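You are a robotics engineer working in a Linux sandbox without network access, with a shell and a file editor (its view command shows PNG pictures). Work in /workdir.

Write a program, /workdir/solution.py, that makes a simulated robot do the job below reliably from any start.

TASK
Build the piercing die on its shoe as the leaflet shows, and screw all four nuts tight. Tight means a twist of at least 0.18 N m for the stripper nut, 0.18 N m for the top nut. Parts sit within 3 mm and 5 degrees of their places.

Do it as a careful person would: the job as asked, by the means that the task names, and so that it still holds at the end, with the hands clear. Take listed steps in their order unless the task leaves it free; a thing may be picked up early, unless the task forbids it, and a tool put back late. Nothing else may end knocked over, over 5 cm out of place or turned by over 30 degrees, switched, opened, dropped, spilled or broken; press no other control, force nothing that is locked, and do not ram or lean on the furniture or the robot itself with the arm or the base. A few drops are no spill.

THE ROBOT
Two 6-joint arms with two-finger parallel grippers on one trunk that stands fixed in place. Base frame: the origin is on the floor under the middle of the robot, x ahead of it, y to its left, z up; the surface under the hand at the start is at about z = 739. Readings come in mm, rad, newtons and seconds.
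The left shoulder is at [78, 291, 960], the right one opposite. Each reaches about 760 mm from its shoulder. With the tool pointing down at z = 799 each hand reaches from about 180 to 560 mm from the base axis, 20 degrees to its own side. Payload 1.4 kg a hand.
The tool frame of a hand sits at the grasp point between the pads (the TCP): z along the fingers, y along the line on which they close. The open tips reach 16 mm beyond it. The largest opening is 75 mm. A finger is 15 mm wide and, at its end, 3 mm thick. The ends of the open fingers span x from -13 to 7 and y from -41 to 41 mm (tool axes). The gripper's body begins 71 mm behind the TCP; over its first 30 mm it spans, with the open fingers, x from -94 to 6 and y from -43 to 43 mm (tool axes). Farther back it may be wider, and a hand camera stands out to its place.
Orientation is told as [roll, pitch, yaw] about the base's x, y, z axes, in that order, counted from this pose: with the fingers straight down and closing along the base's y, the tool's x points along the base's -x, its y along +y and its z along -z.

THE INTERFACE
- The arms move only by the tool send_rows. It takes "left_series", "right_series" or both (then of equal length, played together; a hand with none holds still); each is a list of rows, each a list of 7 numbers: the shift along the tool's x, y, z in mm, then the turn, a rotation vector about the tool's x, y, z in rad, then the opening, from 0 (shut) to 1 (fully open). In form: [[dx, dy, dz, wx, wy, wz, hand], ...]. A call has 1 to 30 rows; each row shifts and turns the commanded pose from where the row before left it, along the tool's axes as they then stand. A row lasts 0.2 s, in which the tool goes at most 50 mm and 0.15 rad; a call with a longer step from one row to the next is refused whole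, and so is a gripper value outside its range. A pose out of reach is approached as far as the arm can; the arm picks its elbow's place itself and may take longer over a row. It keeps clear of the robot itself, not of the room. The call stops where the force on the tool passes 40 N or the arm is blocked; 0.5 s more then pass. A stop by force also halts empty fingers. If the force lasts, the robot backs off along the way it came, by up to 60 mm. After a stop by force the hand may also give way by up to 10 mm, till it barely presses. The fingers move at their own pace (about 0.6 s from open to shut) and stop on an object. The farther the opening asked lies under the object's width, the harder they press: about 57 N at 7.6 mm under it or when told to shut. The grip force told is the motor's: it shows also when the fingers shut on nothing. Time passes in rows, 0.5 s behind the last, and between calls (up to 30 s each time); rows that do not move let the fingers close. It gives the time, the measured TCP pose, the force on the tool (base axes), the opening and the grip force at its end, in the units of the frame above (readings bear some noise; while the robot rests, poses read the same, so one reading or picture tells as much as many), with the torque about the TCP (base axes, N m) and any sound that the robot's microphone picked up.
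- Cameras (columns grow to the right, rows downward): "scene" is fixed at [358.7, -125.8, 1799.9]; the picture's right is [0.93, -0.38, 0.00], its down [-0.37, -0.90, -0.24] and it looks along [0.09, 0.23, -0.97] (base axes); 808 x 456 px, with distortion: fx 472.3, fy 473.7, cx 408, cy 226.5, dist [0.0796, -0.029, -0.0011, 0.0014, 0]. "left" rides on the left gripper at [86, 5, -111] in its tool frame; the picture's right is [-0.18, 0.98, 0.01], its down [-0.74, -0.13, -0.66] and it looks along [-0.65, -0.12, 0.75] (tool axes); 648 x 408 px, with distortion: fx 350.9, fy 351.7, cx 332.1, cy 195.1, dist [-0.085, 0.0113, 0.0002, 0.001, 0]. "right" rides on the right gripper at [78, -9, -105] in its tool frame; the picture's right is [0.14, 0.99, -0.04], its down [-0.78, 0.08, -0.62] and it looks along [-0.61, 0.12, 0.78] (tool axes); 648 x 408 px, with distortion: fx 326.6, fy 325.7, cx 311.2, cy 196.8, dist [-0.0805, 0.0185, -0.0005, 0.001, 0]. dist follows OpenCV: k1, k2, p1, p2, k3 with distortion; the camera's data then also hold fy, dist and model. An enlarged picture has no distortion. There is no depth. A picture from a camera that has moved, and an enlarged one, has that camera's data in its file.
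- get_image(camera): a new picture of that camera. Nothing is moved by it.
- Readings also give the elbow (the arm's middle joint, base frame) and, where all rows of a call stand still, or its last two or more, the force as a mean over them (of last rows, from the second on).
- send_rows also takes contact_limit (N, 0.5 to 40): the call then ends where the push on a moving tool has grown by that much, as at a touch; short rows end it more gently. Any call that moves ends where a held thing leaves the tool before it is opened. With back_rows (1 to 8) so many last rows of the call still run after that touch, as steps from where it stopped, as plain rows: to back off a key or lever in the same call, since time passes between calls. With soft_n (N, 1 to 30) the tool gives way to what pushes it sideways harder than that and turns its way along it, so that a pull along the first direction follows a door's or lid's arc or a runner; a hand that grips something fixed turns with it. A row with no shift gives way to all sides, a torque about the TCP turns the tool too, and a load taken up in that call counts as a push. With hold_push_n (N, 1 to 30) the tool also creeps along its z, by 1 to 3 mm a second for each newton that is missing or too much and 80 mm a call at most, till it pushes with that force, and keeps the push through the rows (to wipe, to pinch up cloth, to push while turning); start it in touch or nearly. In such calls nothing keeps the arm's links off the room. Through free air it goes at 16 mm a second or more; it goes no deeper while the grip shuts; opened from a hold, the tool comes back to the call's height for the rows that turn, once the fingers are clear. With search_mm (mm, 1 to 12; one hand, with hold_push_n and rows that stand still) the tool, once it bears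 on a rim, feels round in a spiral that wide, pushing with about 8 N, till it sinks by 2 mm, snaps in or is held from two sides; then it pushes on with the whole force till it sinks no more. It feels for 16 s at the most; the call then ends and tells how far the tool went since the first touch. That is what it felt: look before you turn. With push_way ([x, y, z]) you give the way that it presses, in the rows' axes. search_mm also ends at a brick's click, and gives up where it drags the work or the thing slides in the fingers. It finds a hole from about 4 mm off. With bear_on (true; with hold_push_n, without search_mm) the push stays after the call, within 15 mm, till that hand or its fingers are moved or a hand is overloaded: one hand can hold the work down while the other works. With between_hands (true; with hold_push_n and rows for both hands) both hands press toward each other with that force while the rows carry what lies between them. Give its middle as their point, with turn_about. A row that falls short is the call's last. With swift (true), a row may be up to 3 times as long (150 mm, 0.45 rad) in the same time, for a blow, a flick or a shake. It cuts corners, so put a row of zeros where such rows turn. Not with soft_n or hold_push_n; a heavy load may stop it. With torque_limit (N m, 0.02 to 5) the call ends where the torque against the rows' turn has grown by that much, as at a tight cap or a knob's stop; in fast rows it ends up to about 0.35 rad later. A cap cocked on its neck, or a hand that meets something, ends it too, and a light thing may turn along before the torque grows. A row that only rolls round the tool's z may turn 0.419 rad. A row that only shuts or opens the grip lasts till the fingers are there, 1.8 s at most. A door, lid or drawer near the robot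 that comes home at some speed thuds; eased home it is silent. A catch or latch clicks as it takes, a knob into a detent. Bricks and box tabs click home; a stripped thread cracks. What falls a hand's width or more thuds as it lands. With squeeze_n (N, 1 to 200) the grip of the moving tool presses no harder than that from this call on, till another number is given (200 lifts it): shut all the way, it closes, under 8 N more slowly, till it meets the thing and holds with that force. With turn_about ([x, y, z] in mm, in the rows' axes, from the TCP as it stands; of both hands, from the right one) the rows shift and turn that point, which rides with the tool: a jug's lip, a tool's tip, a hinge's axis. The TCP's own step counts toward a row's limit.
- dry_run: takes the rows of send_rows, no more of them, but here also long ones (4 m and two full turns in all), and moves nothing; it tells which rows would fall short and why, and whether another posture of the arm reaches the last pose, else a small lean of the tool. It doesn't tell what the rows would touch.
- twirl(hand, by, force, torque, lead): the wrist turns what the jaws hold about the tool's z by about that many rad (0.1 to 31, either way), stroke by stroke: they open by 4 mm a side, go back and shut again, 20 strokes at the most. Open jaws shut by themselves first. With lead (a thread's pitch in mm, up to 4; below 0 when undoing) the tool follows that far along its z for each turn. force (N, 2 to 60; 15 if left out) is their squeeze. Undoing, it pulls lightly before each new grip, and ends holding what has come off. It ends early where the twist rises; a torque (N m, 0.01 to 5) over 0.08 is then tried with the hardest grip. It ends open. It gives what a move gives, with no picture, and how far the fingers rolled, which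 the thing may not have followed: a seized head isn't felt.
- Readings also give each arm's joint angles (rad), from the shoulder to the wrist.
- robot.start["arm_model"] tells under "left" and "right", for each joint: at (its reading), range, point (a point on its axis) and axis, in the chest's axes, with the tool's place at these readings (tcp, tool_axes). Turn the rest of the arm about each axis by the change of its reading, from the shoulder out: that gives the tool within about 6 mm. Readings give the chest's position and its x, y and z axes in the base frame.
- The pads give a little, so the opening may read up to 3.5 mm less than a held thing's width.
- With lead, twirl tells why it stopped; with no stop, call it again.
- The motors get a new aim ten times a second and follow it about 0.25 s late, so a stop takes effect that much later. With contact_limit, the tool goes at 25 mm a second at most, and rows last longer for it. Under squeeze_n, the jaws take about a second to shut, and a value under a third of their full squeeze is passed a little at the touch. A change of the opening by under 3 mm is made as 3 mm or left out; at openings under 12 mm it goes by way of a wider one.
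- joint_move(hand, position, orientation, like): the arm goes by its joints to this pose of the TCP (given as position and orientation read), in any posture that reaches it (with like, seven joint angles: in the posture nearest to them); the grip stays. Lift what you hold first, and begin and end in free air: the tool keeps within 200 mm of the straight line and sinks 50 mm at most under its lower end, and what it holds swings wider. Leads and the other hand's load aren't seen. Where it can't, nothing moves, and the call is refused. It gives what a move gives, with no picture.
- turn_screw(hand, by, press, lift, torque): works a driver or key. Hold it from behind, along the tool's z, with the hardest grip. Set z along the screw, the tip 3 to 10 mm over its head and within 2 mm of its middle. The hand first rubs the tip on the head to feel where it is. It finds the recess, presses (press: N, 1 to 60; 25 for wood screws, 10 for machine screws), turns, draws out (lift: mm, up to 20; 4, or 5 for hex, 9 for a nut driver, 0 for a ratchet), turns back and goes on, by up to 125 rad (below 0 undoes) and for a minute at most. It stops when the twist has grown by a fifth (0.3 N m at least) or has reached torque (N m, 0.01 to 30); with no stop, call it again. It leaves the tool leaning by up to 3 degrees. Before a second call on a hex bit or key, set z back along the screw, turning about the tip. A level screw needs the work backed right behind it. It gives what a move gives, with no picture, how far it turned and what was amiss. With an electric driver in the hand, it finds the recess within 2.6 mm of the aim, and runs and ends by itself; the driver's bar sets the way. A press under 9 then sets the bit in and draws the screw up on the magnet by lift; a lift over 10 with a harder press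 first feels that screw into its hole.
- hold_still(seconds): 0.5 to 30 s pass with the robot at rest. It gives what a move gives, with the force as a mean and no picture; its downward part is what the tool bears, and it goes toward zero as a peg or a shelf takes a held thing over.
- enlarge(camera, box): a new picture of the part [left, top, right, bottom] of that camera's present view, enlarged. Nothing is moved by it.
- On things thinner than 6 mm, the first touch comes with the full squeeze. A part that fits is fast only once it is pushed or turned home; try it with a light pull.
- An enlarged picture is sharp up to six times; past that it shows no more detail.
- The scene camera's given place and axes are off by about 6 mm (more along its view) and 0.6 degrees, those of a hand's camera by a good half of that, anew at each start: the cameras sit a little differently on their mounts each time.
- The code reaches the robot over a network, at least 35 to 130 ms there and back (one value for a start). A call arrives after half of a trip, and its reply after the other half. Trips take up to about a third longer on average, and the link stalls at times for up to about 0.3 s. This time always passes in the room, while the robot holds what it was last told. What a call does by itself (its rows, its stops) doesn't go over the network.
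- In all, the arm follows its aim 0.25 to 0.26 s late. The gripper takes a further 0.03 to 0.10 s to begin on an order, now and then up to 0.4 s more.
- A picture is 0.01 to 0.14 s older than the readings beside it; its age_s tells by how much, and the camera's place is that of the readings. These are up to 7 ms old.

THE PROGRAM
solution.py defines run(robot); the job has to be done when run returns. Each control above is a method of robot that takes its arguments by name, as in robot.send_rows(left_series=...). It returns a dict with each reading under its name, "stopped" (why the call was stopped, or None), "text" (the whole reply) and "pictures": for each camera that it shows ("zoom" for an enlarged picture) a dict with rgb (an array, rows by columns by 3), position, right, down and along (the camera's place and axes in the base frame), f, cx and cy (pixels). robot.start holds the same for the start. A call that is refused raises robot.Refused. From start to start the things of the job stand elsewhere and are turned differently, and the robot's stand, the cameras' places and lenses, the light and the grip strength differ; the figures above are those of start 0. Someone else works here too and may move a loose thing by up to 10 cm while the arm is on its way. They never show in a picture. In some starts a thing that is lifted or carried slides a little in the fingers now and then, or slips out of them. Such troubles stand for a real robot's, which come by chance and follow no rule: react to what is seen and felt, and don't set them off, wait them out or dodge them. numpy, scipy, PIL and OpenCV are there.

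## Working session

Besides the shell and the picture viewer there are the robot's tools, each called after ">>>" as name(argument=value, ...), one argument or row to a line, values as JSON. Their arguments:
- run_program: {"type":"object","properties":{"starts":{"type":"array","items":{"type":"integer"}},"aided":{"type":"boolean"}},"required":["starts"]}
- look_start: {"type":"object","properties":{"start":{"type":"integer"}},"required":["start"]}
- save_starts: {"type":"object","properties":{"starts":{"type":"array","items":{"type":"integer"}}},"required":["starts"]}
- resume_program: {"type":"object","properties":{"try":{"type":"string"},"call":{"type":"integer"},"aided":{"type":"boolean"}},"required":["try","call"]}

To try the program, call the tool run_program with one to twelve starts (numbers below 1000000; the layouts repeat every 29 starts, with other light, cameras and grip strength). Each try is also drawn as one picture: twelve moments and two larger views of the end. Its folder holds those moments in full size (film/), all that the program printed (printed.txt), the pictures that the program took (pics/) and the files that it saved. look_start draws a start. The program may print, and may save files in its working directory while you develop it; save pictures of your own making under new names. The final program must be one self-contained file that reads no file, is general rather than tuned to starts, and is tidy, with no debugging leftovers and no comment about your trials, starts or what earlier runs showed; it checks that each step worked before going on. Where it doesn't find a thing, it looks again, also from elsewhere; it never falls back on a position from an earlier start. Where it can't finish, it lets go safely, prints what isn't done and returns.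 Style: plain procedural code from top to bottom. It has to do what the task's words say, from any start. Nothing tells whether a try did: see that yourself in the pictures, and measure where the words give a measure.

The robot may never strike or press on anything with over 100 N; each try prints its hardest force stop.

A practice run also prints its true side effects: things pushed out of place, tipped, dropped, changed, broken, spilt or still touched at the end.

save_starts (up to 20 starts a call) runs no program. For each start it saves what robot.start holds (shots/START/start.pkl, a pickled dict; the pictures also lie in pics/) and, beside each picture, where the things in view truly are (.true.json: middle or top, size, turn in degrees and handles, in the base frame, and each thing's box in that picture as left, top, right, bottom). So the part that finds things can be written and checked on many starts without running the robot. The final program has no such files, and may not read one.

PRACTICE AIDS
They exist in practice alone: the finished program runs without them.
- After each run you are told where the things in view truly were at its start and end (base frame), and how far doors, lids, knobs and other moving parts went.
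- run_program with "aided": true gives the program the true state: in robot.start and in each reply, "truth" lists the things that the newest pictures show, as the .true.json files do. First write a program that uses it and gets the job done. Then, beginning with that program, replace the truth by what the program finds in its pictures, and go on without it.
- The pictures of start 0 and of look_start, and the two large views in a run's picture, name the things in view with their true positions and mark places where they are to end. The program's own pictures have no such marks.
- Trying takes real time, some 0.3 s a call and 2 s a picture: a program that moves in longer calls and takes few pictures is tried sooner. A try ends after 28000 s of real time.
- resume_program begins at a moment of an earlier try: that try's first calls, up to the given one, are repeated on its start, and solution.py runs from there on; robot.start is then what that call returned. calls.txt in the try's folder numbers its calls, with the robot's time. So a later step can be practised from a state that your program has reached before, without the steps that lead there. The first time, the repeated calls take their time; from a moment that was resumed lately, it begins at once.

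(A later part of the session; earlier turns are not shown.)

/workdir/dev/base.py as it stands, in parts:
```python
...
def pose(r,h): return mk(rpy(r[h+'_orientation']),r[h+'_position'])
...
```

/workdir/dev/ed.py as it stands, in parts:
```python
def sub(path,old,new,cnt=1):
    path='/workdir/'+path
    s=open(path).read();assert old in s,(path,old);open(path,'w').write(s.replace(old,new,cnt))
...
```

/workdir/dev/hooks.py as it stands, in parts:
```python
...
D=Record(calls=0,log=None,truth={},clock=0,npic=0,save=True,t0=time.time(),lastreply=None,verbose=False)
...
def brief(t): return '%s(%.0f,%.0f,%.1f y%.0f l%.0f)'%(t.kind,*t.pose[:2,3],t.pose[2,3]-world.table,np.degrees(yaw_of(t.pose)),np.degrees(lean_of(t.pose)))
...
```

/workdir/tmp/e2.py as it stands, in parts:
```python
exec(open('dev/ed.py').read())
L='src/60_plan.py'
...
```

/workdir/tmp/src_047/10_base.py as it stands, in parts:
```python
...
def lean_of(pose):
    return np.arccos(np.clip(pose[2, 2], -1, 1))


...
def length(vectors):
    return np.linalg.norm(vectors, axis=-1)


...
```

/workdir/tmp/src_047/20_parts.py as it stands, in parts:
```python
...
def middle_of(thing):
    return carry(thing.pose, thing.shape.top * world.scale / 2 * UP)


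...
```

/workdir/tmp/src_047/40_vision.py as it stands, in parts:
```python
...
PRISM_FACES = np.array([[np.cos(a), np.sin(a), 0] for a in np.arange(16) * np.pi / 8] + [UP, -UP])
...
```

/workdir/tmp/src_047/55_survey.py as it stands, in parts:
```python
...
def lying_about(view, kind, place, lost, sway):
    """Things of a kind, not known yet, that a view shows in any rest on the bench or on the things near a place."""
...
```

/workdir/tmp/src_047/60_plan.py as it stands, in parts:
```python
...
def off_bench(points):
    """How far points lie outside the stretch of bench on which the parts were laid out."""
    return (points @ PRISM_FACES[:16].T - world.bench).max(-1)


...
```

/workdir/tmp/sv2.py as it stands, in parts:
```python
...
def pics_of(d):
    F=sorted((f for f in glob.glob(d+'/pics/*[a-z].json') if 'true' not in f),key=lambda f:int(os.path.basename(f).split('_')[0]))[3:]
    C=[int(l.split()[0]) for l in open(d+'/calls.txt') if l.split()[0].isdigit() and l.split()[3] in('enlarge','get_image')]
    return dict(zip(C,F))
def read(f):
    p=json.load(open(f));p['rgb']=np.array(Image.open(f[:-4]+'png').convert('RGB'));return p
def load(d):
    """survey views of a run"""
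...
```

View /workdir/tmp/a.png

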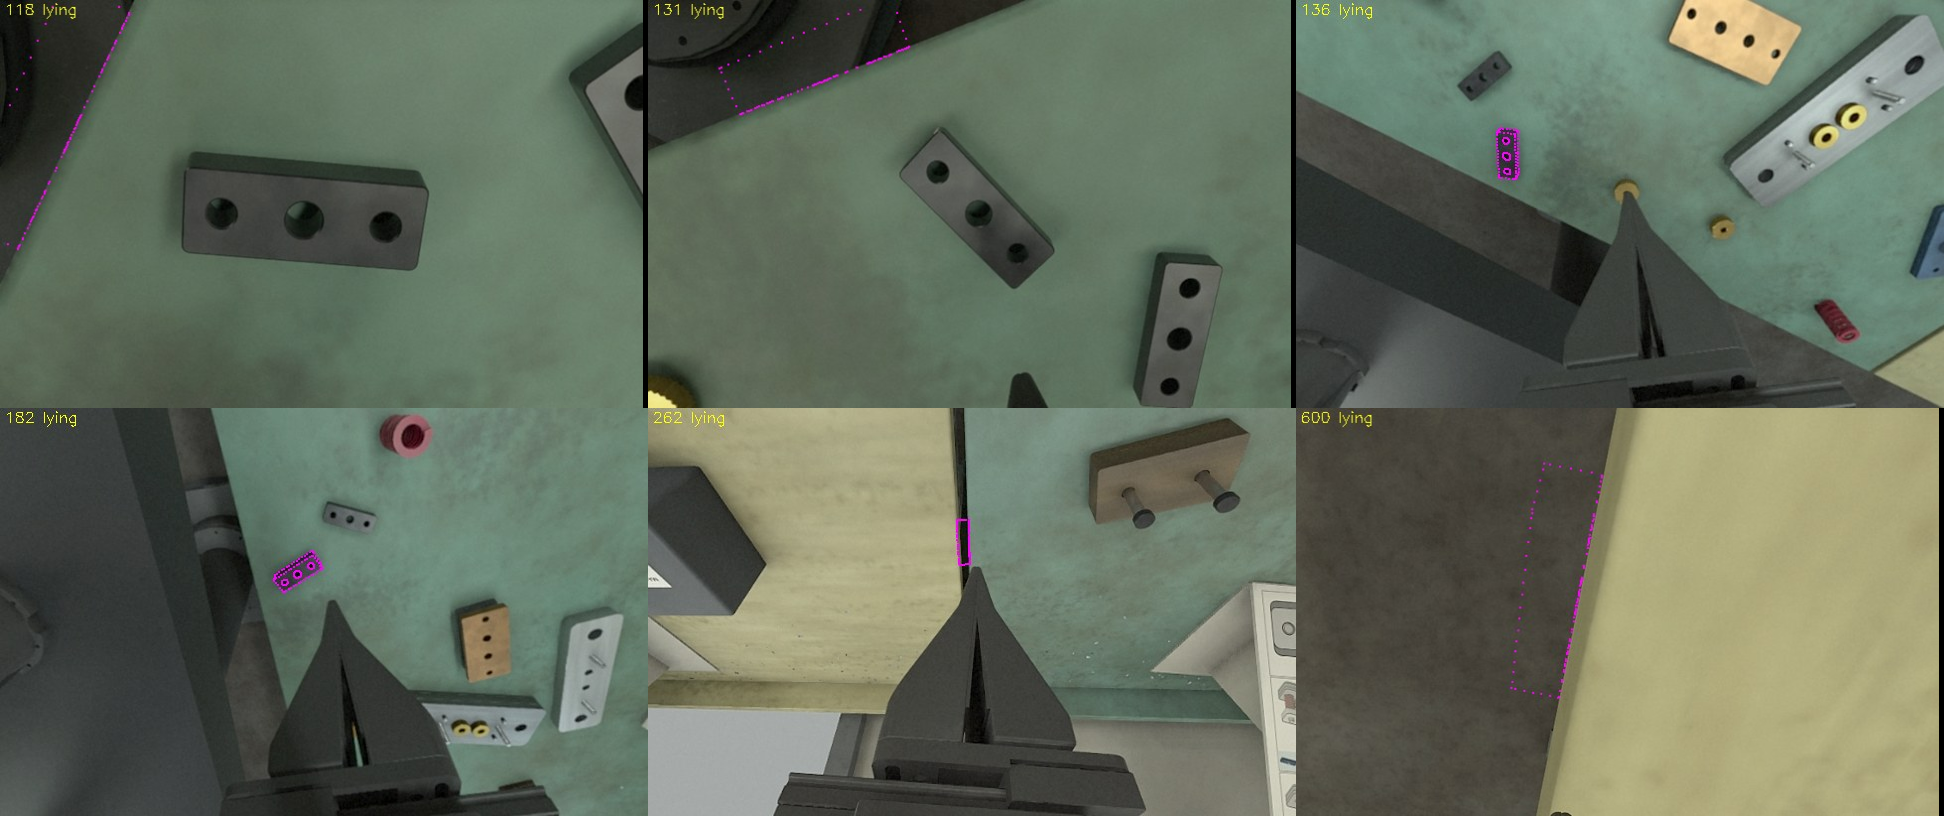

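```bash
cd /workdir && python3 - <<'E'
import re
s=open('src/40_vision.py').read()
for n in ('edge_pixels','find_edges','fit_edges','in_sight','prepared'):
    m=re.search(r'^def %s\(.*?(?=^def |^[A-Z_]+ =|\Z)'%n,s,re.S|re.M)
    if m: print(m.group(0).rstrip());print()
print(re.findall(r'^def (\w+)',s,re.M))
E
```

```text
def edge_pixels(view, pose, points, ways):
    """Where edge points fall in the picture, and the edges' normals there."""
    relative = inverse(view.pose) @ pose
    places = pixels(view.lens, carry(relative, points))
    along = unit(pixels(view.lens, carry(relative, points + .01 * ways)) - places)
    return places, along[:, ::-1] * [-1, 1]

def fit_edges(views, edges_in, pose, spread, reaches, expected, about, circular=False):
    """Draws a model's edges onto those of the pictures, from coarse to fine reaches (mm).

    spread is the uncertainty of the expected pose: shift and turn along the axes of the frame about.
    Gives the pose, the share of the edges that were found, their number and the pose's covariance.
    """
    mount = inverse(about) @ expected
    axes = mount[:3, :3]
    root = np.block([[axes, np.cross(mount[:3, 3], axes.T).T], [0 * axes, axes]]) / np.array(spread)[:, None]
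    prior = root.T @ root
    prior[5, 5] += 1e8 * circular
    for reach in reaches:
        found = []
        for view in views:
            points, ways = edges_in(view, pose)
            if len(points) > 5:
                places, normals = edge_pixels(view, pose, points, ways)
                per_mm = view.lens[0, 0] / length(carry(pose, points.mean(0)) - view.pose[:3, 3])
                span = max(2.5, reach * per_mm)
                found.append((view, points, places, normals, per_mm, span, *crossings(view, places, normals, span)))
        if not found:
            return Record(pose=expected, share=0., count=0, covariance=np.linalg.inv(prior))
        for narrow in np.geomspace(2, 6, 4):
            error = inverse(expected) @ pose
            matrix, vector = prior.copy(), -prior @ np.r_[error[:3, 3], rotation_vector(error)]
            support = []
            for view, points, places, normals, per_mm, span, offsets, clarity in found:
                relative = inverse(view.pose) @ pose
                seen = carry(relative, points)
                misses = offsets - ((pixels(view.lens, seen) - places) * normals).sum(1)[:, None]
                weights = clarity * np.exp(-.5 * (misses / max(.5, span / narrow)) ** 2)
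                total = weights.sum(1)
                slopes = normals * np.diag(view.lens)[:2]
                slopes = np.c_[slopes, -(slopes * seen[:, :2]).sum(1) / seen[:, 2]] / seen[:, 2:] @ relative[:3, :3]
                jacobian = np.c_[slopes, np.cross(points, slopes)]
                trust = total / (total + .15) / (.4 ** 2 + (.2 * per_mm) ** 2 + (.5 * span / narrow) ** 2)
                matrix += jacobian.T @ (jacobian * trust[:, None])
                vector += jacobian.T @ (trust * (weights * misses).sum(1) / (total + 1e-9))
                support.append(np.minimum(1.5 * total, 1))
            step = np.linalg.solve(matrix, vector)
            pose = pose @ frame(step[:3], rotation(step[3:]))
    support = np.concatenate(support)
    return Record(pose=pose, share=support.mean(), count=len(support), covariance=np.linalg.inv(matrix))

def in_sight(view, points, others=()):
    """Which points lie in the picture, with neither the robot nor other things before them."""
    height, width = view.rgb.shape[:2]
    eye = view.pose[:3, 3]
    seen = carry(inverse(view.pose), points)
    places = pixels(view.lens, seen)
    clear = (seen[:, 2] > 10) & (places > 4).all(1) & (places < [width - 5, height - 5]).all(1)
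    blinds = [(pose, hand_hulls(opening), 0) for pose, opening in view.hands] + [(frame(), [solid_hull(TRUNK[0], 0)], 0)]
    middle = points.mean(0)
    spread = length(points - middle).max() / length(middle - eye)
    for other in others:
        size = np.hypot(other.shape.radius, other.shape.top / 2) * world.scale
        sight = middle_of(other) - eye
        if length(unit(sight) - unit(middle - eye)) < spread + size / length(sight):
            blinds.append((other.pose, [solid_hull(solid, .8) for solid in solids_of(other)], 3))
    for pose, hulls, gap in blinds:
        back = inverse(pose)
        ends = points + gap * unit(eye - points)     # a thing is not hidden by what it stands on
        clear[clear] = ~hidden(carry(back, ends[clear]), carry(back, eye), hulls)
    return clear

def prepared(view, kind, distance):
    """The view made fit for finding the edges of a thing at that distance, without a spring's coils or a nut's knurls."""
    if SHAPES[kind].material == 'red':
        return red_outline(view, distance)
    shrink = distance / view.lens[0, 0] / .7
    if not kind.endswith('nut') or shrink > .9:
        return view
    lens = view.lens * [[shrink], [shrink], [1]] + np.outer([1, 1, 0], UP) * (shrink - 1) / 2
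    rgb = cv2.resize(view.rgb, None, fx=shrink, fy=shrink, interpolation=cv2.INTER_AREA)
    return Record(**{**vars(view), 'rgb': rgb, 'lens': lens, 'levels': {}})

['camera_pose', 'make_view', 'smoothed', 'pixels', 'sample', 'whole_view', 'look', 'red_outline', 'prepared', 'look_at', 'outline', 'solid_hull', 'hand_hulls', 'hidden', 'model_edges', 'in_sight', 'visible_edges', 'edge_pixels', 'edge_shift', 'colours_of', 'crossings', 'fit_edges', 'fit_thing', 'edge_field', 'doubled', 'search_picture']
```

```bash
cd /workdir && nproc && cat > tmp/e3.py <<'E'
exec(open('dev/ed.py').read())
V='src/40_vision.py'
sub(V,'''    Gives the pose, the share of the edges that were found, their number and the pose's covariance.
''','''    Gives the pose, its covariance, the number of edge points and the share of them that was found,
    both in all and for the direction in which it is least.
''')
sub(V,'share=0., count=0','share=0., least=0., count=0')
sub(V,'''    support = np.concatenate(support)
    return Record(pose=pose, share=support.mean(), count=''','''    support, normals = np.concatenate(support), np.vstack([entry[3] for entry in found])
    facing = (normals @ PRISM_FACES[:8, :2].T) ** 2 + 1e-9
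    least = (support @ facing / facing.sum(0)).min()
    return Record(pose=pose, share=support.mean(), least=least, count=''')
E
python3 tmp/e3.py; cat > tmp/fp.py <<'E'
exec(open('/workdir/tmp/sv2.py').read())
from multiprocessing import Pool
_ap=appraise
_ft=fit_thing
def fit_thing(*a,**k):
    f=_ft(*a,**k);D.fits.append(f);return f
def appraise(view,edges,thing,sway):
    D.fits=[];_ap(view,edges,thing,sway)
    if D.fits: thing.fit=D.fits[0]
def one(d):
    V=load(d);all_=list(world.things);out=[]
    for step in STEPS:
        k=step.kind;true=[t for t in all_ if t.kind==k];world.things=[t for t in all_ if t.kind!=k]
        for i,v in enumerate(V[-24::2]):
            place=v.pose[:3,3]+v.pose[:3,2]*(world.table-v.pose[2,3])/v.pose[2,2]
            for t in lying_about(v,k,place,None,.01):
                ok=any(length(middle_of(t)-middle_of(o))<12 and lean_of(t.pose)<.3 for o in true)
                near=any(length(middle_of(t)-middle_of(o))<40 for o in true)
                f=getattr(t,'fit',Record(share=-1,least=-1))
                out.append((d[-3:],i,k,ok,near,t.worth,f.share,f.least,off_bench(middle_of(t)),brief(t)))
    return out
if __name__=='__main__':
    R=sum(Pool(int(sys.argv[2])).map(one,sorted(glob.glob('/workdir/runs/'+sys.argv[1])),1),[]);pickle.dump(R,open('/workdir/tmp/fp.pkl','wb'))
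E
time python3 tmp/fp.py '047_start1[23][0134]' 4
```

```text
2
Still running in the background as job /tmp/bash_jobs.1000/6a92a9286faa (pid 16733).
```

```bash
cd /workdir && X='two |cross |  fit |travel|lying \[\]|cand|miss|steer|bear|WORK|insert|FIT|CHECK'; dev/W 047_start121 745 960 150 "$X" | head -40; dev/W 047_start131 275 1400 130 "$X|stroke|height|lying" | head -50
```

```text
[750 1136] height 0.88 341 ERR [-0.4 -0.8 1.2] tilt 0
[750 1136] DONE guide pillar 66 wall 2166
[750 1136] GRIP guide pillar(606,309,7.6 y61 l0) left cost 1.36 take (602,309,817 y1 t25) give (470,180,814 y-75 t25)
[759 1146] gripped 12.3 of 13.05 guide pillar(607,306,5.3 y61 l0)
[762 1152] INJECT slip guide pillar(472,181,44.0 y-13 l1) row 12 of 13
[765 1156] still held
[766 1158] ! send_rows None {'heard': 'thud, thud'}
[774 1164] RAISE height_on_axis Missing guide pillar at height_on_axis 409
[778 1164] RAISE height_on_axis Missing guide pillar at height_on_axis 409
[778 1164] FIND_DIE shoe
[780 1167] match_die True shoe(485,118,-0.8 y-76 l0) 357 cpu 0.51
[781 1167] TRUTH guide pillar [([511.0, 55.0, 796.0], 0)]
[781 1167] SEEK guide pillar guide pillar(471,177,2.9 y-15 l0)
[798 1194] lying ['guide pillar(561,-54,6.5 y-78 l90)'] 365
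[820 1237] lying ['guide pillar(258,-130,0.0 y-0 l4)'] 376
[822 1240] lying ['guide pillar(249,-161,0.0 y0 l4)', 'guide pillar(252,-165,7.5 y2 l3)'] 377
[824 1245] lying ['guide pillar(234,38,-0.0 y0 l1)'] 378
[841 1279] lying ['guide pillar(187,105,0.0 y-0 l1)'] 385
[843 1282] lying ['guide pillar(189,137,7.6 y-0 l3)'] 386
[851 1297] lying ['guide pillar(493,72,20.0 y-0 l2)'] 390
[853 1300] lying ['guide pillar(494,65,20.0 y0 l2)'] 391
[853 1300] SEEK found guide pillar(495,64,20.0 y0 l0)
[853 1300] GRIP guide pillar(495,64,20.0 y0 l0) left cost 1.57 take (493,66,830 y-40 t20) give (468,180,813 y-56 t20)
[860 1308] gripped 12.3 of 13.05 guide pillar(497,57,4.4 y0 l0)
[865 1314] LOOKOUT (284,60,949 y20 t43) worker (465,181,844 y-55 t20) cpu 0.03
[892 1345] height 3.29 441 ERR [-1.2 -0.6 3.6] tilt 0
[892 1345] DONE guide pillar -66 wall 2372
[892 1345] GRIP die spring(567,393,-0.0 y-0 l0) left cost 1.55 take (564,393,791 y10 t20) give (501,58,810 y-36 t20)
[902 1357] gripped 22.2 of 23.26 die spring(567,390,0.1 y-0 l0)
[929 1395] height 2.53 522 ERR [-1.4 -0.3 2.9] tilt 0
[929 1395] DONE die spring 66 wall 2437
[929 1395] GRIP die spring(490,-35,0.0 y0 l0) left cost 1.92 take (487,-33,791 y-30 t25) give (468,179,811 y-65 t25)
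[941 1410] gripped 22.4 of 23.26 die spring(492,-34,1.3 y0 l0)

[275 402] TRUTH strip guide [([458.0, -38.0, 745.0], 19), ([429.0, -51.0, 738.0], 0)]
[275 402] SEEK strip guide strip guide(459,35,71.3 y111 l0)
[294 466] SEEK found strip guide(455,-89,7.4 y-28 l90)
[294 466] GRIP strip guide(455,-89,7.4 y-28 l90) right cost 12.57 take (461,-92,746 y-28 t0) give (379,1,751 y150 t0)
[298 477] RAISE grip_part Missing strip guide at locate 79
[299 477] TRUTH strip guide [([458.0, -38.0, 745.0], 19), ([429.0, -51.0, 738.0], 0)]
[299 477] SEEK strip guide strip guide(455,-89,7.4 y-28 l90)
[415 823] SEEK found strip guide(494,-114,7.5 y-159 l90)
[415 823] GRIP strip guide(494,-114,7.5 y-159 l90) right cost 9.54 take (488,-116,746 y21 t10) give (379,-0,749 y30 t10)
[419 834] RAISE grip_part Missing strip guide at locate 79
[420 834] TRUTH strip guide [([458.0, -38.0, 745.0], 19), ([429.0, -51.0, 738.0], 0)]
[420 834] SEEK strip guide strip guide(494,-114,7.5 y-159 l90)
[450 934] SEEK found strip guide(434,-304,7.4 y-83 l63)
[450 934] GRIP strip guide(434,-304,7.4 y-83 l63) right cost 5.36 take (435,-315,747 y-83 t30) give (375,-3,746 y30 t35)
[454 944] RAISE grip_part Missing strip guide at locate 79
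[455 944] TRUTH strip guide [([458.0, -38.0, 745.0], 19), ([429.0, -51.0, 738.0], 0)]
[455 944] SEEK strip guide strip guide(434,-304,7.4 y-83 l63)
[535 1143] SEEK found strip guide(456,-303,6.6 y-83 l81)
[535 1143] GRIP strip guide(456,-303,6.6 y-83 l81) right cost 6.75 take (458,-315,744 y-83 t35) give (373,-0,746 y0 t40)
[539 1154] RAISE grip_part Missing strip guide at locate 79
[540 1154] TRUTH strip guide [([458.0, -38.0, 745.0], 19), ([429.0, -51.0, 738.0], 0)]
[540 1154] SEEK strip guide strip guide(456,-303,6.6 y-83 l81)
[618 1358] SEEK found strip guide(358,-325,7.4 y-83 l107)
[618 1358] GRIP strip guide(358,-325,7.4 y-83 l107) right cost 13.15 take (359,-338,742 y-83 t40) give (380,-8,746 y90 t45)
[622 1370] RAISE grip_part Missing strip guide at locate 79
[623 1370] TRUTH strip guide [([458.0, -38.0, 745.0], 19), ([429.0, -51.0, 738.0], 0)]
[623 1370] SEEK strip guide strip guide(358,-325,7.4 y-83 l107)
[678 1517] SEEK found strip guide(307,-342,7.4 y-172 l90)
[678 1517] GRIP strip guide(307,-342,7.4 y-172 l90) right cost 14.97 take (303,-343,746 y8 t0) give (381,-60,749 y30 t0)
[682 1528] RAISE grip_part Missing strip guide at locate 79
[683 1528] TRUTH strip guide [([458.0, -38.0, 745.0], 19), ([429.0, -51.0, 738.0], 0)]
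[683 1528] SEEK strip guide strip guide(307,-342,7.4 y-172 l90)
[705 1586] SEEK found strip guide(440,-313,7.4 y99 l108)
[705 1586] GRIP strip guide(440,-313,7.4 y99 l108) right cost 17.93 take (439,-304,744 y-81 t25) give (397,18,751 y30 t25)
[709 1597] RAISE grip_part Missing strip guide at locate 79
[710 1597] TRUTH strip guide [([458.0, -38.0, 745.0], 19), ([429.0, -51.0, 738.0], 0)]
[710 1597] SEEK strip guide strip guide(440,-313,7.4 y99 l108)
[808 1866] SEEK found strip guide(494,-113,7.5 y-158 l90)
[808 1866] GRIP strip guide(494,-113,7.5 y-158 l90) right cost 11.73 take (485,-116,746 y22 t25) give (304,-27,745 y-60 t40)
[812 1878] RAISE grip_part Missing strip guide at locate 79
[813 1878] TRUTH strip guide [([458.0, -38.0, 745.0], 19), ([429.0, -51.0, 738.0], 0)]
[813 1878] SEEK strip guide strip guide(494,-113,7.5 y-158 l90)
[881 2061] SEEK found strip guide(427,-305,7.4 y-82 l69)
[881 2061] GRIP strip guide(427,-305,7.4 y-82 l69) right cost 5.43 take (429,-317,746 y-82 t30) give (374,3,746 y-30 t40)
[885 2071] RAISE grip_part Missing strip guide at locate 79
[886 2071] TRUTH strip guide [([458.0, -38.0, 745.0], 19), ([429.0, -51.0, 738.0], 0)]
[886 2071] SEEK strip guide strip guide(427,-305,7.4 y-82 l69)
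[902 2111] SEEK found strip guide(462,-25,0.0 y96 l18)
[902 2111] GRIP strip guide(462,-25,0.0 y96 l18) left cost 9.85 take (467,-19,746 y-84 t32) give (470,49,768 y-67 t20)
[920 2136] gripped 40.0 of 40.83 strip guide(458,-30,6.7 y98 l18)
```

```bash
cd /workdir && X='two |cross |  fit |travel|lying \[\]|cand|miss|steer|bear|WORK|insert|CHECK'; dev/W 047_start126 330 339 190 "$X" | head -9;  dev/W 047_start127 353 361 190 "$X" | head -8; grep -h "lying" runs/047_start124/log.txt | head -2; grep -h "lying" runs/047_start127/log.txt | awk '{n=substr($1,2)+0} n>520' | head -2;  grep -h "lying" runs/047_start120/log.txt | awk '{n=substr($1,2)+0} n>1000' | head -2; grep -h "lying" runs/047_start131/log.txt | awk '{n=substr($1,2)+0} n>270' | head -2
```

```text
[332 488] INJECT slip stripper plate(389,-40,74.1 y-144 l2) row 9 of 17
[335 491] TRUTH stripper plate [([356.0, -54.0, 735.0], 0)]
[335 491] SEEK stripper plate stripper plate(389,-40,74.1 y-144 l2)
[337 494] lying ['stripper plate(364,-44,0.0 y101 l1)'] 146
[339 497] lying ['stripper plate(362,-46,0.0 y101 l1)', 'stripper plate(356,-55,14.8 y100 l3)'] 147
[339 497] SEEK found stripper plate(362,-46,-0.0 y101 l0)
[339 497] FIT stripper plate 0
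[339 497] RAISE choose_grasp Unfinished no stripper plate can be reached at choose_grasp 39
[339 497] FIT stripper plate 0
[354 514] INJECT slip stripper plate(339,-60,70.8 y85 l1) row 10 of 14
[357 517] TRUTH stripper plate [([321.0, -49.0, 742.0], 0)]
[357 517] SEEK stripper plate stripper plate(339,-60,70.8 y85 l1)
[359 521] lying ['stripper plate(327,-58,0.0 y110 l0)'] 270
[361 525] lying ['stripper plate(324,-57,0.0 y110 l1)'] 271
[361 525] SEEK found stripper plate(324,-57,-0.0 y110 l0)
[361 525] FIT stripper plate 0
[361 525] RAISE choose_grasp Unfinished no stripper plate can be reached at choose_grasp 39
[678 803] lying [] 462
[680 806] lying [] 463
[525 760] lying [] 447
[527 764] lying [] 448
[1009 1718] lying [] 729
[1011 1722] lying [] 730
[277 405] lying ['strip guide(498,-105,7.4 y-140 l90)'] 149
[280 418] lying ['strip guide(469,-87,7.4 y-66 l90)', 'strip guide(454,-93,7.4 y-66 l90)'] 150
```

```bash
cd /workdir && python3 dev/sh.py 2 047_start126 146 && cp tmp/a.png tmp/b1.png; python3 - <<'E'
import cv2,numpy as np
L=[('126',146),('127',270),('124',462),('127',447),('120',729),('131',149)]
I=[cv2.resize(cv2.imread('runs/047_start%s/dbg/%04d.jpg'%x),(560,352)) for x in L]
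cv2.imwrite('tmp/a.png',np.vstack([np.hstack(I[:3]),np.hstack(I[3:])]))
E
```

```text
(no output)
```

View /workdir/tmp/a.png

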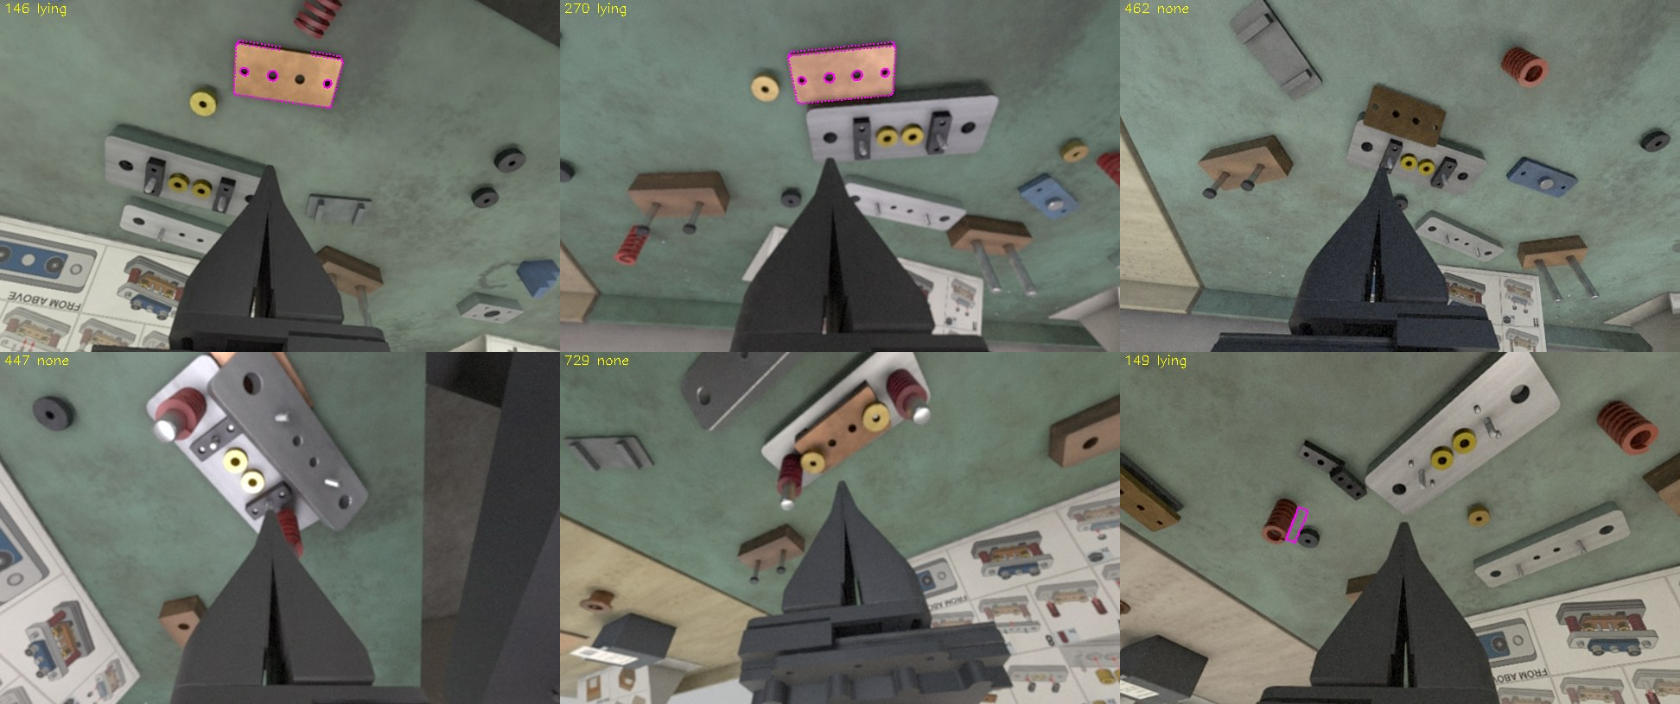

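```bash
cd /workdir && cat > tmp/fp2.py <<'E'
import pickle,numpy as np
R=pickle.load(open('tmp/fp.pkl','rb'))
np.set_printoptions(precision=2,suppress=True,linewidth=200)
for k in dict.fromkeys(r[2] for r in R):
    T=np.array([r[5:9] for r in R if r[2]==k and r[3]]).reshape(-1,4);F=[r for r in R if r[2]==k and not r[4]]
    A=np.array([r[5:9] for r in F]).reshape(-1,4)
    print(k,'true',len(T),'least',np.percentile(T[:,2],[0,10,50]) if len(T) else '','worth',np.percentile(T[:,0],[10,50]) if len(T) else '','| false',len(F),'least',np.percentile(A[:,2],[10,50,90,100]) if len(F) else '','offbench>125:',(A[:,3]>125).sum())
    print('    ',['%s/%d %s w%.0f l%.2f o%.0f'%(r[0],r[1],r[9][len(k):],r[5],r[7],r[8]) for r in sorted(F,key=lambda r:-r[5]) if (r[7]>.42 or r[7]<0) and r[8]<125][:5])
E
python3 tmp/fp2.py
```

```text
die button true 44 least [0.57 0.7  0.78] worth [10.88 17.41] | false 1 least [-1. -1. -1. -1.] offbench>125: 0
     ['131/1 (536,61,9.2 y90 l90) w1 l-1.00 o-94']
strip guide true 44 least [0.47 0.59 0.69] worth [ 6.05 14.98] | false 56 least [0.09 0.19 0.33 0.73] offbench>125: 17
     ['124/10 (619,323,35.3 y78 l90) w7 l0.73 o11', '133/4 (626,-134,24.2 y-95 l90) w1 l0.51 o-45', '133/4 (525,226,8.1 y141 l90) w1 l-1.00 o-101', '131/1 (541,63,7.4 y115 l90) w0 l-1.00 o-92', '133/2 (526,-140,8.1 y104 l90) w0 l-1.00 o-116']
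stripper plate true 39 least [0.44 0.6  0.74] worth [ 6.69 23.73] | false 2 least [0.45 0.47 0.49 0.5 ] offbench>125: 0
     ['130/4 (590,-222,15.4 y76 l1) w1 l0.45 o-19', '121/10 (575,292,15.1 y60 l1) w0 l0.50 o-34']
stripper nut true 47 least [0.48 0.53 0.67] worth [2.65 8.45] | false 4 least [-0.55  0.52  0.61  0.64] offbench>125: 3
     ['120/5 (453,-154,11.5 y18 l90) w0 l-1.00 o-36']
guide pillar true 35 least [0.16 0.4  0.67] worth [ 7.81 17.22] | false 77 least [0.14 0.25 0.36 0.71] offbench>125: 25
     ['133/4 (729,-135,8.1 y0 l0) w9 l0.70 o56', '133/4 (741,-135,0.0 y0 l0) w8 l0.71 o68', '120/2 (296,-204,8.7 y0 l3) w5 l0.46 o45', '131/9 (466,119,14.8 y-0 l2) w5 l0.44 o-153', '123/4 (604,382,6.6 y-130 l90) w3 l-1.00 o18']
die spring true 55 least [0.37 0.52 0.83] worth [ 7.44 31.71] | false 0 least  offbench>125: 0
     []
punch plate true 45 least [0.52 0.6  0.69] worth [12.94 37.28] | false 1 least [0.2 0.2 0.2 0.2] offbench>125: 0
     []
headed punch true 34 least [0.43 0.58 0.77] worth [ 2.22 10.77] | false 15 least [0.09 0.15 0.17 0.18] offbench>125: 6
     ['133/8 (365,-175,6.5 y113 l90) w1 l-1.00 o-6']
backing plate true 29 least [0.53 0.69 0.74] worth [14.32 26.95] | false 18 least [0.12 0.19 0.41 0.44] offbench>125: 5
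     ['130/5 (677,126,73.5 y91 l90) w2 l0.44 o21']
top nut true 46 least [0.5  0.56 0.73] worth [ 4.4  14.03] | false 9 least [-1.   -1.    0.53  0.55] offbench>125: 3
     ['133/9 (629,-185,12.8 y28 l90) w7 l0.55 o-20', '133/2 (533,-130,12.8 y-147 l90) w3 l-1.00 o-118', '133/8 (526,-105,12.8 y-60 l90) w2 l-1.00 o-140', '130/8 (318,-0,12.2 y-79 l90) w2 l-1.00 o0', '133/8 (334,-127,12.8 y37 l90) w0 l-1.00 o0']
```

```bash
cd /workdir && X='two |cross |  fit |travel|lying|cand|bear|insert|CHECK|FIT'; dev/W 047_start123 1290 1378 140 "$X" | head -52; for s in 119 135 121; do grep -B2 "passed its limit" runs/047_start$s/log.txt | sed 's/  */ /g' | cut -c1-110; done
```

```text
[1292 2557] INJECT slip headed punch(414,78,108.6 y134 l1) row 17 of 18
[1293 2558] ! send_rows None {'heard': 'thud'}
[1302 2566] height 10.15 1428 
[1304 2566] height 34.7 1429 
[1304 2566] RAISE inspect Unfinished the headed punch does not go home at inspect 430
[1304 2566] GRIP headed punch(415,81,68.6 y134 l2) left cost 3.41 take (415,84,869 y74 t2) give (415,82,837 y64 t0)
[1309 2578] RAISE grip_part Missing headed punch at locate 79
[1309 2578] FIND_DIE punch plate
[1311 2581] match_die True punch plate(403,83,69.3 y174 l0) 1433 cpu 0.48
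[1312 2581] TRUTH headed punch [([535.0, -93.0, 772.0], 0), ([371.0, 7.0, 742.0], 87)]
[1312 2581] SEEK headed punch headed punch(415,81,68.6 y134 l2)
[1332 2620] SEEK found headed punch(342,-11,6.1 y49 l90)
[1332 2620] GRIP headed punch(342,-11,6.1 y49 l90) left cost 39.08 take (375,28,753 y-131 t5) give (382,-39,756 y30 t5)
[1335 2629] steer 1 [ 1. -0.4 -0.5 0.3 0. -0.7]
[1337 2630] steer 1 [-0.1 0.9 1.8 0.2 0.2 0. ]
[1340 2632] steer 2 [ 0.2 0.8 1. 0.3 -0.2 -0.1]
[1341 2634] gripped 10.9 of 12.24 headed punch(339,-14,6.1 y52 l90)
[1343 2636] SET_DOWN [426.39 -13.21 743.81]
[1353 2655] set down
[1353 2655] RAISE choose_grasp Missing headed punch at choose_grasp 25
[1354 2655] TRUTH headed punch [([535.0, -93.0, 772.0], 0), ([414.0, -30.0, 742.0], 87)]
[1354 2655] SEEK headed punch headed punch(425,-15,5.3 y-150 l89)
[1359 2666] SEEK found headed punch(424,-15,6.1 y-151 l90)
[1359 2666] GRIP headed punch(424,-15,6.1 y-151 l90) left cost 30.2 take (370,-44,751 y-151 t40) give (405,87,833 y-30 t50)
[1364 2681] steer 1 [ 1.4 -0.5 -0.8 0.1 -0.5 -0.4]
[1367 2684] steer 2 [ 1.4 0.3 9.4 1. -1. -0.3]
[1369 2685] steer 1 [ 1.2 0.8 4.9 1.2 -0.5 -0.1]
[1371 2689] RAISE grip_part Unfinished the fingers do not get round the headed punch at grip_part 98
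[1371 2689] GRIP headed punch(424,-15,6.1 y-151 l90) left cost 28.63 take (370,-44,751 y-151 t40) give (405,76,833 y30 t50)
[1374 2693] steer 1 [ 1.7 0.4 1.5 0.3 -0.1 -0.4]
[1377 2695] steer 2 [ 1.2 -0.4 9.3 0.4 -1.1 0. ]

[335 516] steer 1 [-3.5 0.9 14.3 -0.6 1.2 -0.4]
[336 516] fit [184] strip guide share 0.81 69 d [-3.51 -1.03 -6.42 0. -0. -0.77]
[337 517] ! send_rows stopped in row 4 (left hand): the force on the tool passed its limit at 48 N (the readin
--
[346 529] steer 1 [-0.4 -1.6 16.9 -1.6 0.8 -0.3]
[347 529] fit [189] strip guide share 0.82 80 d [-2.2 -2.69 -3.02 0. -0. -1.12]
[348 530] ! send_rows stopped in row 4 (left hand): the force on the tool passed its limit at 46 N (the readin
--
[357 542] steer 1 [ 0.9 1.2 13.8 -1.3 0.1 0.1]
[358 542] fit [194] strip guide share 0.85 72 d [-3.14 -0.57 -5.22 0. -0. -0.68]
[359 543] ! send_rows stopped in row 4 (left hand): the force on the tool passed its limit at 48 N (the readin
[1171 1762] fit [863] top nut share 0.69 131 d [-1.1 -0.2 0.24 0. 0. 0. ]
[1172 1763] steer 1 [-0.2 0. 2.5 0.2 0.7 -0.1]
[1173 1764] ! send_rows stopped in row 1 (right hand): the force on the tool passed its limit at 40 N (the rea
[1067 1569] cross True [716, 717] cpu 0.34
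[1067 1569] miss [ 0.3 0. -42.4 1.2 -1.5 0.4] axis [ 0.3 0. -42.4] push -0.12 ERR [ 0.1 -0.4 -0.2] tilt 2
[1073 1580] ! send_rows stopped in row 4 (right hand): the force on the tool passed its limit at 40 N (the rea
```

```bash
cd /workdir && X='two |cross |lying|cand|bear|insert|CHECK|FIT'; dev/W 047_start119 326 391 140 "$X" | grep -vE "^\[(34[1-9]|35[0-9]|36[0-9]).*(fit|steer|travel)" | grep -v "^\[32[6-9].*fit" | head -36; dev/W 047_start123 1362 1369 120 "$X"; dev/W 047_start135 1160 1176 130 "$X" | grep -v "^\[116[0-4].*fit" | tail -14; python3 - <<'E'
import cv2,numpy as np
L=[('119',183),('119',184),('135',863)]
I=[cv2.resize(cv2.imread('runs/047_start%s/dbg/%04d.jpg'%x),(560,352)) for x in L]
exec(open('/workdir/tmp/sv2.py').read())
P=pics_of('/workdir/runs/047_start123');I+=[cv2.resize(cv2.imread(P[c][:-4]+'png'),(560,352)) for c in P if 1362<=c<=1369][:3]
cv2.imwrite('tmp/a.png',np.vstack([np.hstack(I[:3]),np.hstack(I[3:])]))
E
```

```text
[327 497] travel left (521,257,891 y-10 t15) miss [ 0.8 1. -2.1 0.1 -0.1 -0.2]
[329 505] travel left (509,128,803 y-50 t15) miss [ 0. -1.4 2.1 -0.1 -0.3 0.3]
[330 505] SEEK found strip guide(505,139,8.3 y-110 l90)
[330 505] GRIP strip guide(505,139,8.3 y-110 l90) left cost 17.18 take (504,135,745 y70 t0) give (380,119,748 y-90 t0)
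[331 513] travel left (504,135,789 y70 t0) miss [ 0.5 -1.2 0.6 -0.1 0.3 -0.2]
[332 513] fit [180] strip guide share 0.57 118 d [-1.1 -0.27 -6.93 -0. 0. 0.75]
[332 513] fit [181] strip guide share 0.52 116 d [-1.06 -1.44 -4.79 0. -0. 0.45]
[332 513] fit [182] strip guide share 0.57 119 d [-1.1 -0.26 -6.94 -0. 0. 0.74]
[333 515] steer 1 [-1.8 0.7 1.4 -0.1 0. -0.1]
[334 515] fit [183] strip guide share 0.75 87 d [-1.08 -1.33 0.22 0. -0. -0.91]
[335 516] steer 1 [-3.5 0.9 14.3 -0.6 1.2 -0.4]
[336 516] fit [184] strip guide share 0.81 69 d [-3.51 -1.03 -6.42 0. -0. -0.77]
[337 517] ! send_rows stopped in row 4 (left hand): the force on the tool passed its limit at 48 N (the readings are from after the stop); t
[337 517] steer 1 [ 2.9 5. 19.2 -0.8 0.3 0.5]
[339 520] RAISE grip_part Unfinished the fingers do not get round the strip guide at grip_part 98
[339 520] GRIP strip guide(505,139,8.3 y-110 l90) left cost 19.08 take (504,135,745 y70 t5) give (422,121,747 y30 t5)
[340 524] travel left (504,135,789 y70 t5) miss [-3.6 1.2 -8.7 1.1 0.8 -0.1]
[348 530] ! send_rows stopped in row 4 (left hand): the force on the tool passed its limit at 46 N (the readings are from after the stop); t
[350 533] RAISE grip_part Unfinished the fingers do not get round the strip guide at grip_part 98
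[350 533] GRIP strip guide(505,139,8.3 y-110 l90) left cost 18.74 take (504,135,745 y70 t0) give (421,121,748 y60 t0)
[359 543] ! send_rows stopped in row 4 (left hand): the force on the tool passed its limit at 48 N (the readings are from after the stop); t
[361 546] RAISE grip_part Unfinished the fingers do not get round the strip guide at grip_part 98
[361 546] GRIP strip guide(505,139,8.3 y-110 l90) left cost 17.9 take (504,135,745 y70 t0) give (380,119,748 y-90 t0)
[370 556] fit [199] strip guide share 0.74 70 d [-1.17 -1.01 0.88 0. -0. -0.17]
[378 563] steer 8 [-0.1 1.3 -1.1 0.4 -0.1 -0.1]
[379 565] gripped 45.2 of 45.74 strip guide(501,134,6.4 y-110 l90)
[381 566] fit [200] strip guide share 0.81 84 d [-0.05 0.21 -1.11 0.6 0.37 -0.95]
[381 566] SET_DOWN [380. 113.76 737.38]
[382 572] travel left (380,117,758 y-89 t1) miss [-1.9 -0. -2.5 -0.1 0.2 0.4]
[387 578] fit [201] strip guide share 0.78 111 d [-0.28 -0.63 -1.11 -0.3 -0.01 0.08]
[390 583] set down
[390 583] RAISE choose_grasp Missing strip guide at choose_grasp 25
[391 583] TRUTH strip guide [([360.0, 68.0, 748.0], 0), ([370.0, 122.0, 750.0], 90)]
[391 583] SEEK strip guide strip guide(378,113,7.5 y90 l90)

[1362 2680] travel left (370,-44,789 y-151 t40) miss [-1.7 -1.7 1.6 -0.6 0.1 0.4]
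[1364 2681] steer 1 [ 1.4 -0.5 -0.8 0.1 -0.5 -0.4]
[1367 2684] steer 2 [ 1.4 0.3 9.4 1. -1. -0.3]
[1369 2685] steer 1 [ 1.2 0.8 4.9 1.2 -0.5 -0.1]

[1164 1757] travel right (360,-34,794 y-70 t40) miss [ 0.3 0.8 -0.8 -0.5 -0.5 0.3]
[1165 1757] fit [859] top nut share 0.66 141 d [-1.75 3.12 -3.66 0. 0. 0. ]
[1165 1757] fit [860] top nut share 0.66 140 d [-1.76 3.11 -3.69 0. 0. 0. ]
[1165 1757] fit [861] top nut share 0.65 141 d [-1.71 3.21 -4.57 0. 0. 0. ]
[1166 1758] steer 1 [-1.2 1.3 0.9 0.7 0.3 -0.2]
[1167 1758] fit [862] top nut share 0.65 134 d [-0.96 1.2 -0.61 0. 0. -0. ]
[1170 1762] steer 3 [-1.3 -0.1 4.2 0.2 1. -0.1]
[1171 1762] fit [863] top nut share 0.69 131 d [-1.1 -0.2 0.24 0. 0. 0. ]
[1172 1763] steer 1 [-0.2 0. 2.5 0.2 0.7 -0.1]
[1173 1764] ! send_rows stopped in row 1 (right hand): the force on the tool passed its limit at 40 N (the readings are from after
[1175 1766] RAISE grip_part Missing top nut at grip_part 102
[1176 1766] TRUTH top nut [([364.0, -9.0, 745.0], 180)]
[1176 1766] SEEK top nut top nut(357,-27,13.2 y0 l180)
```

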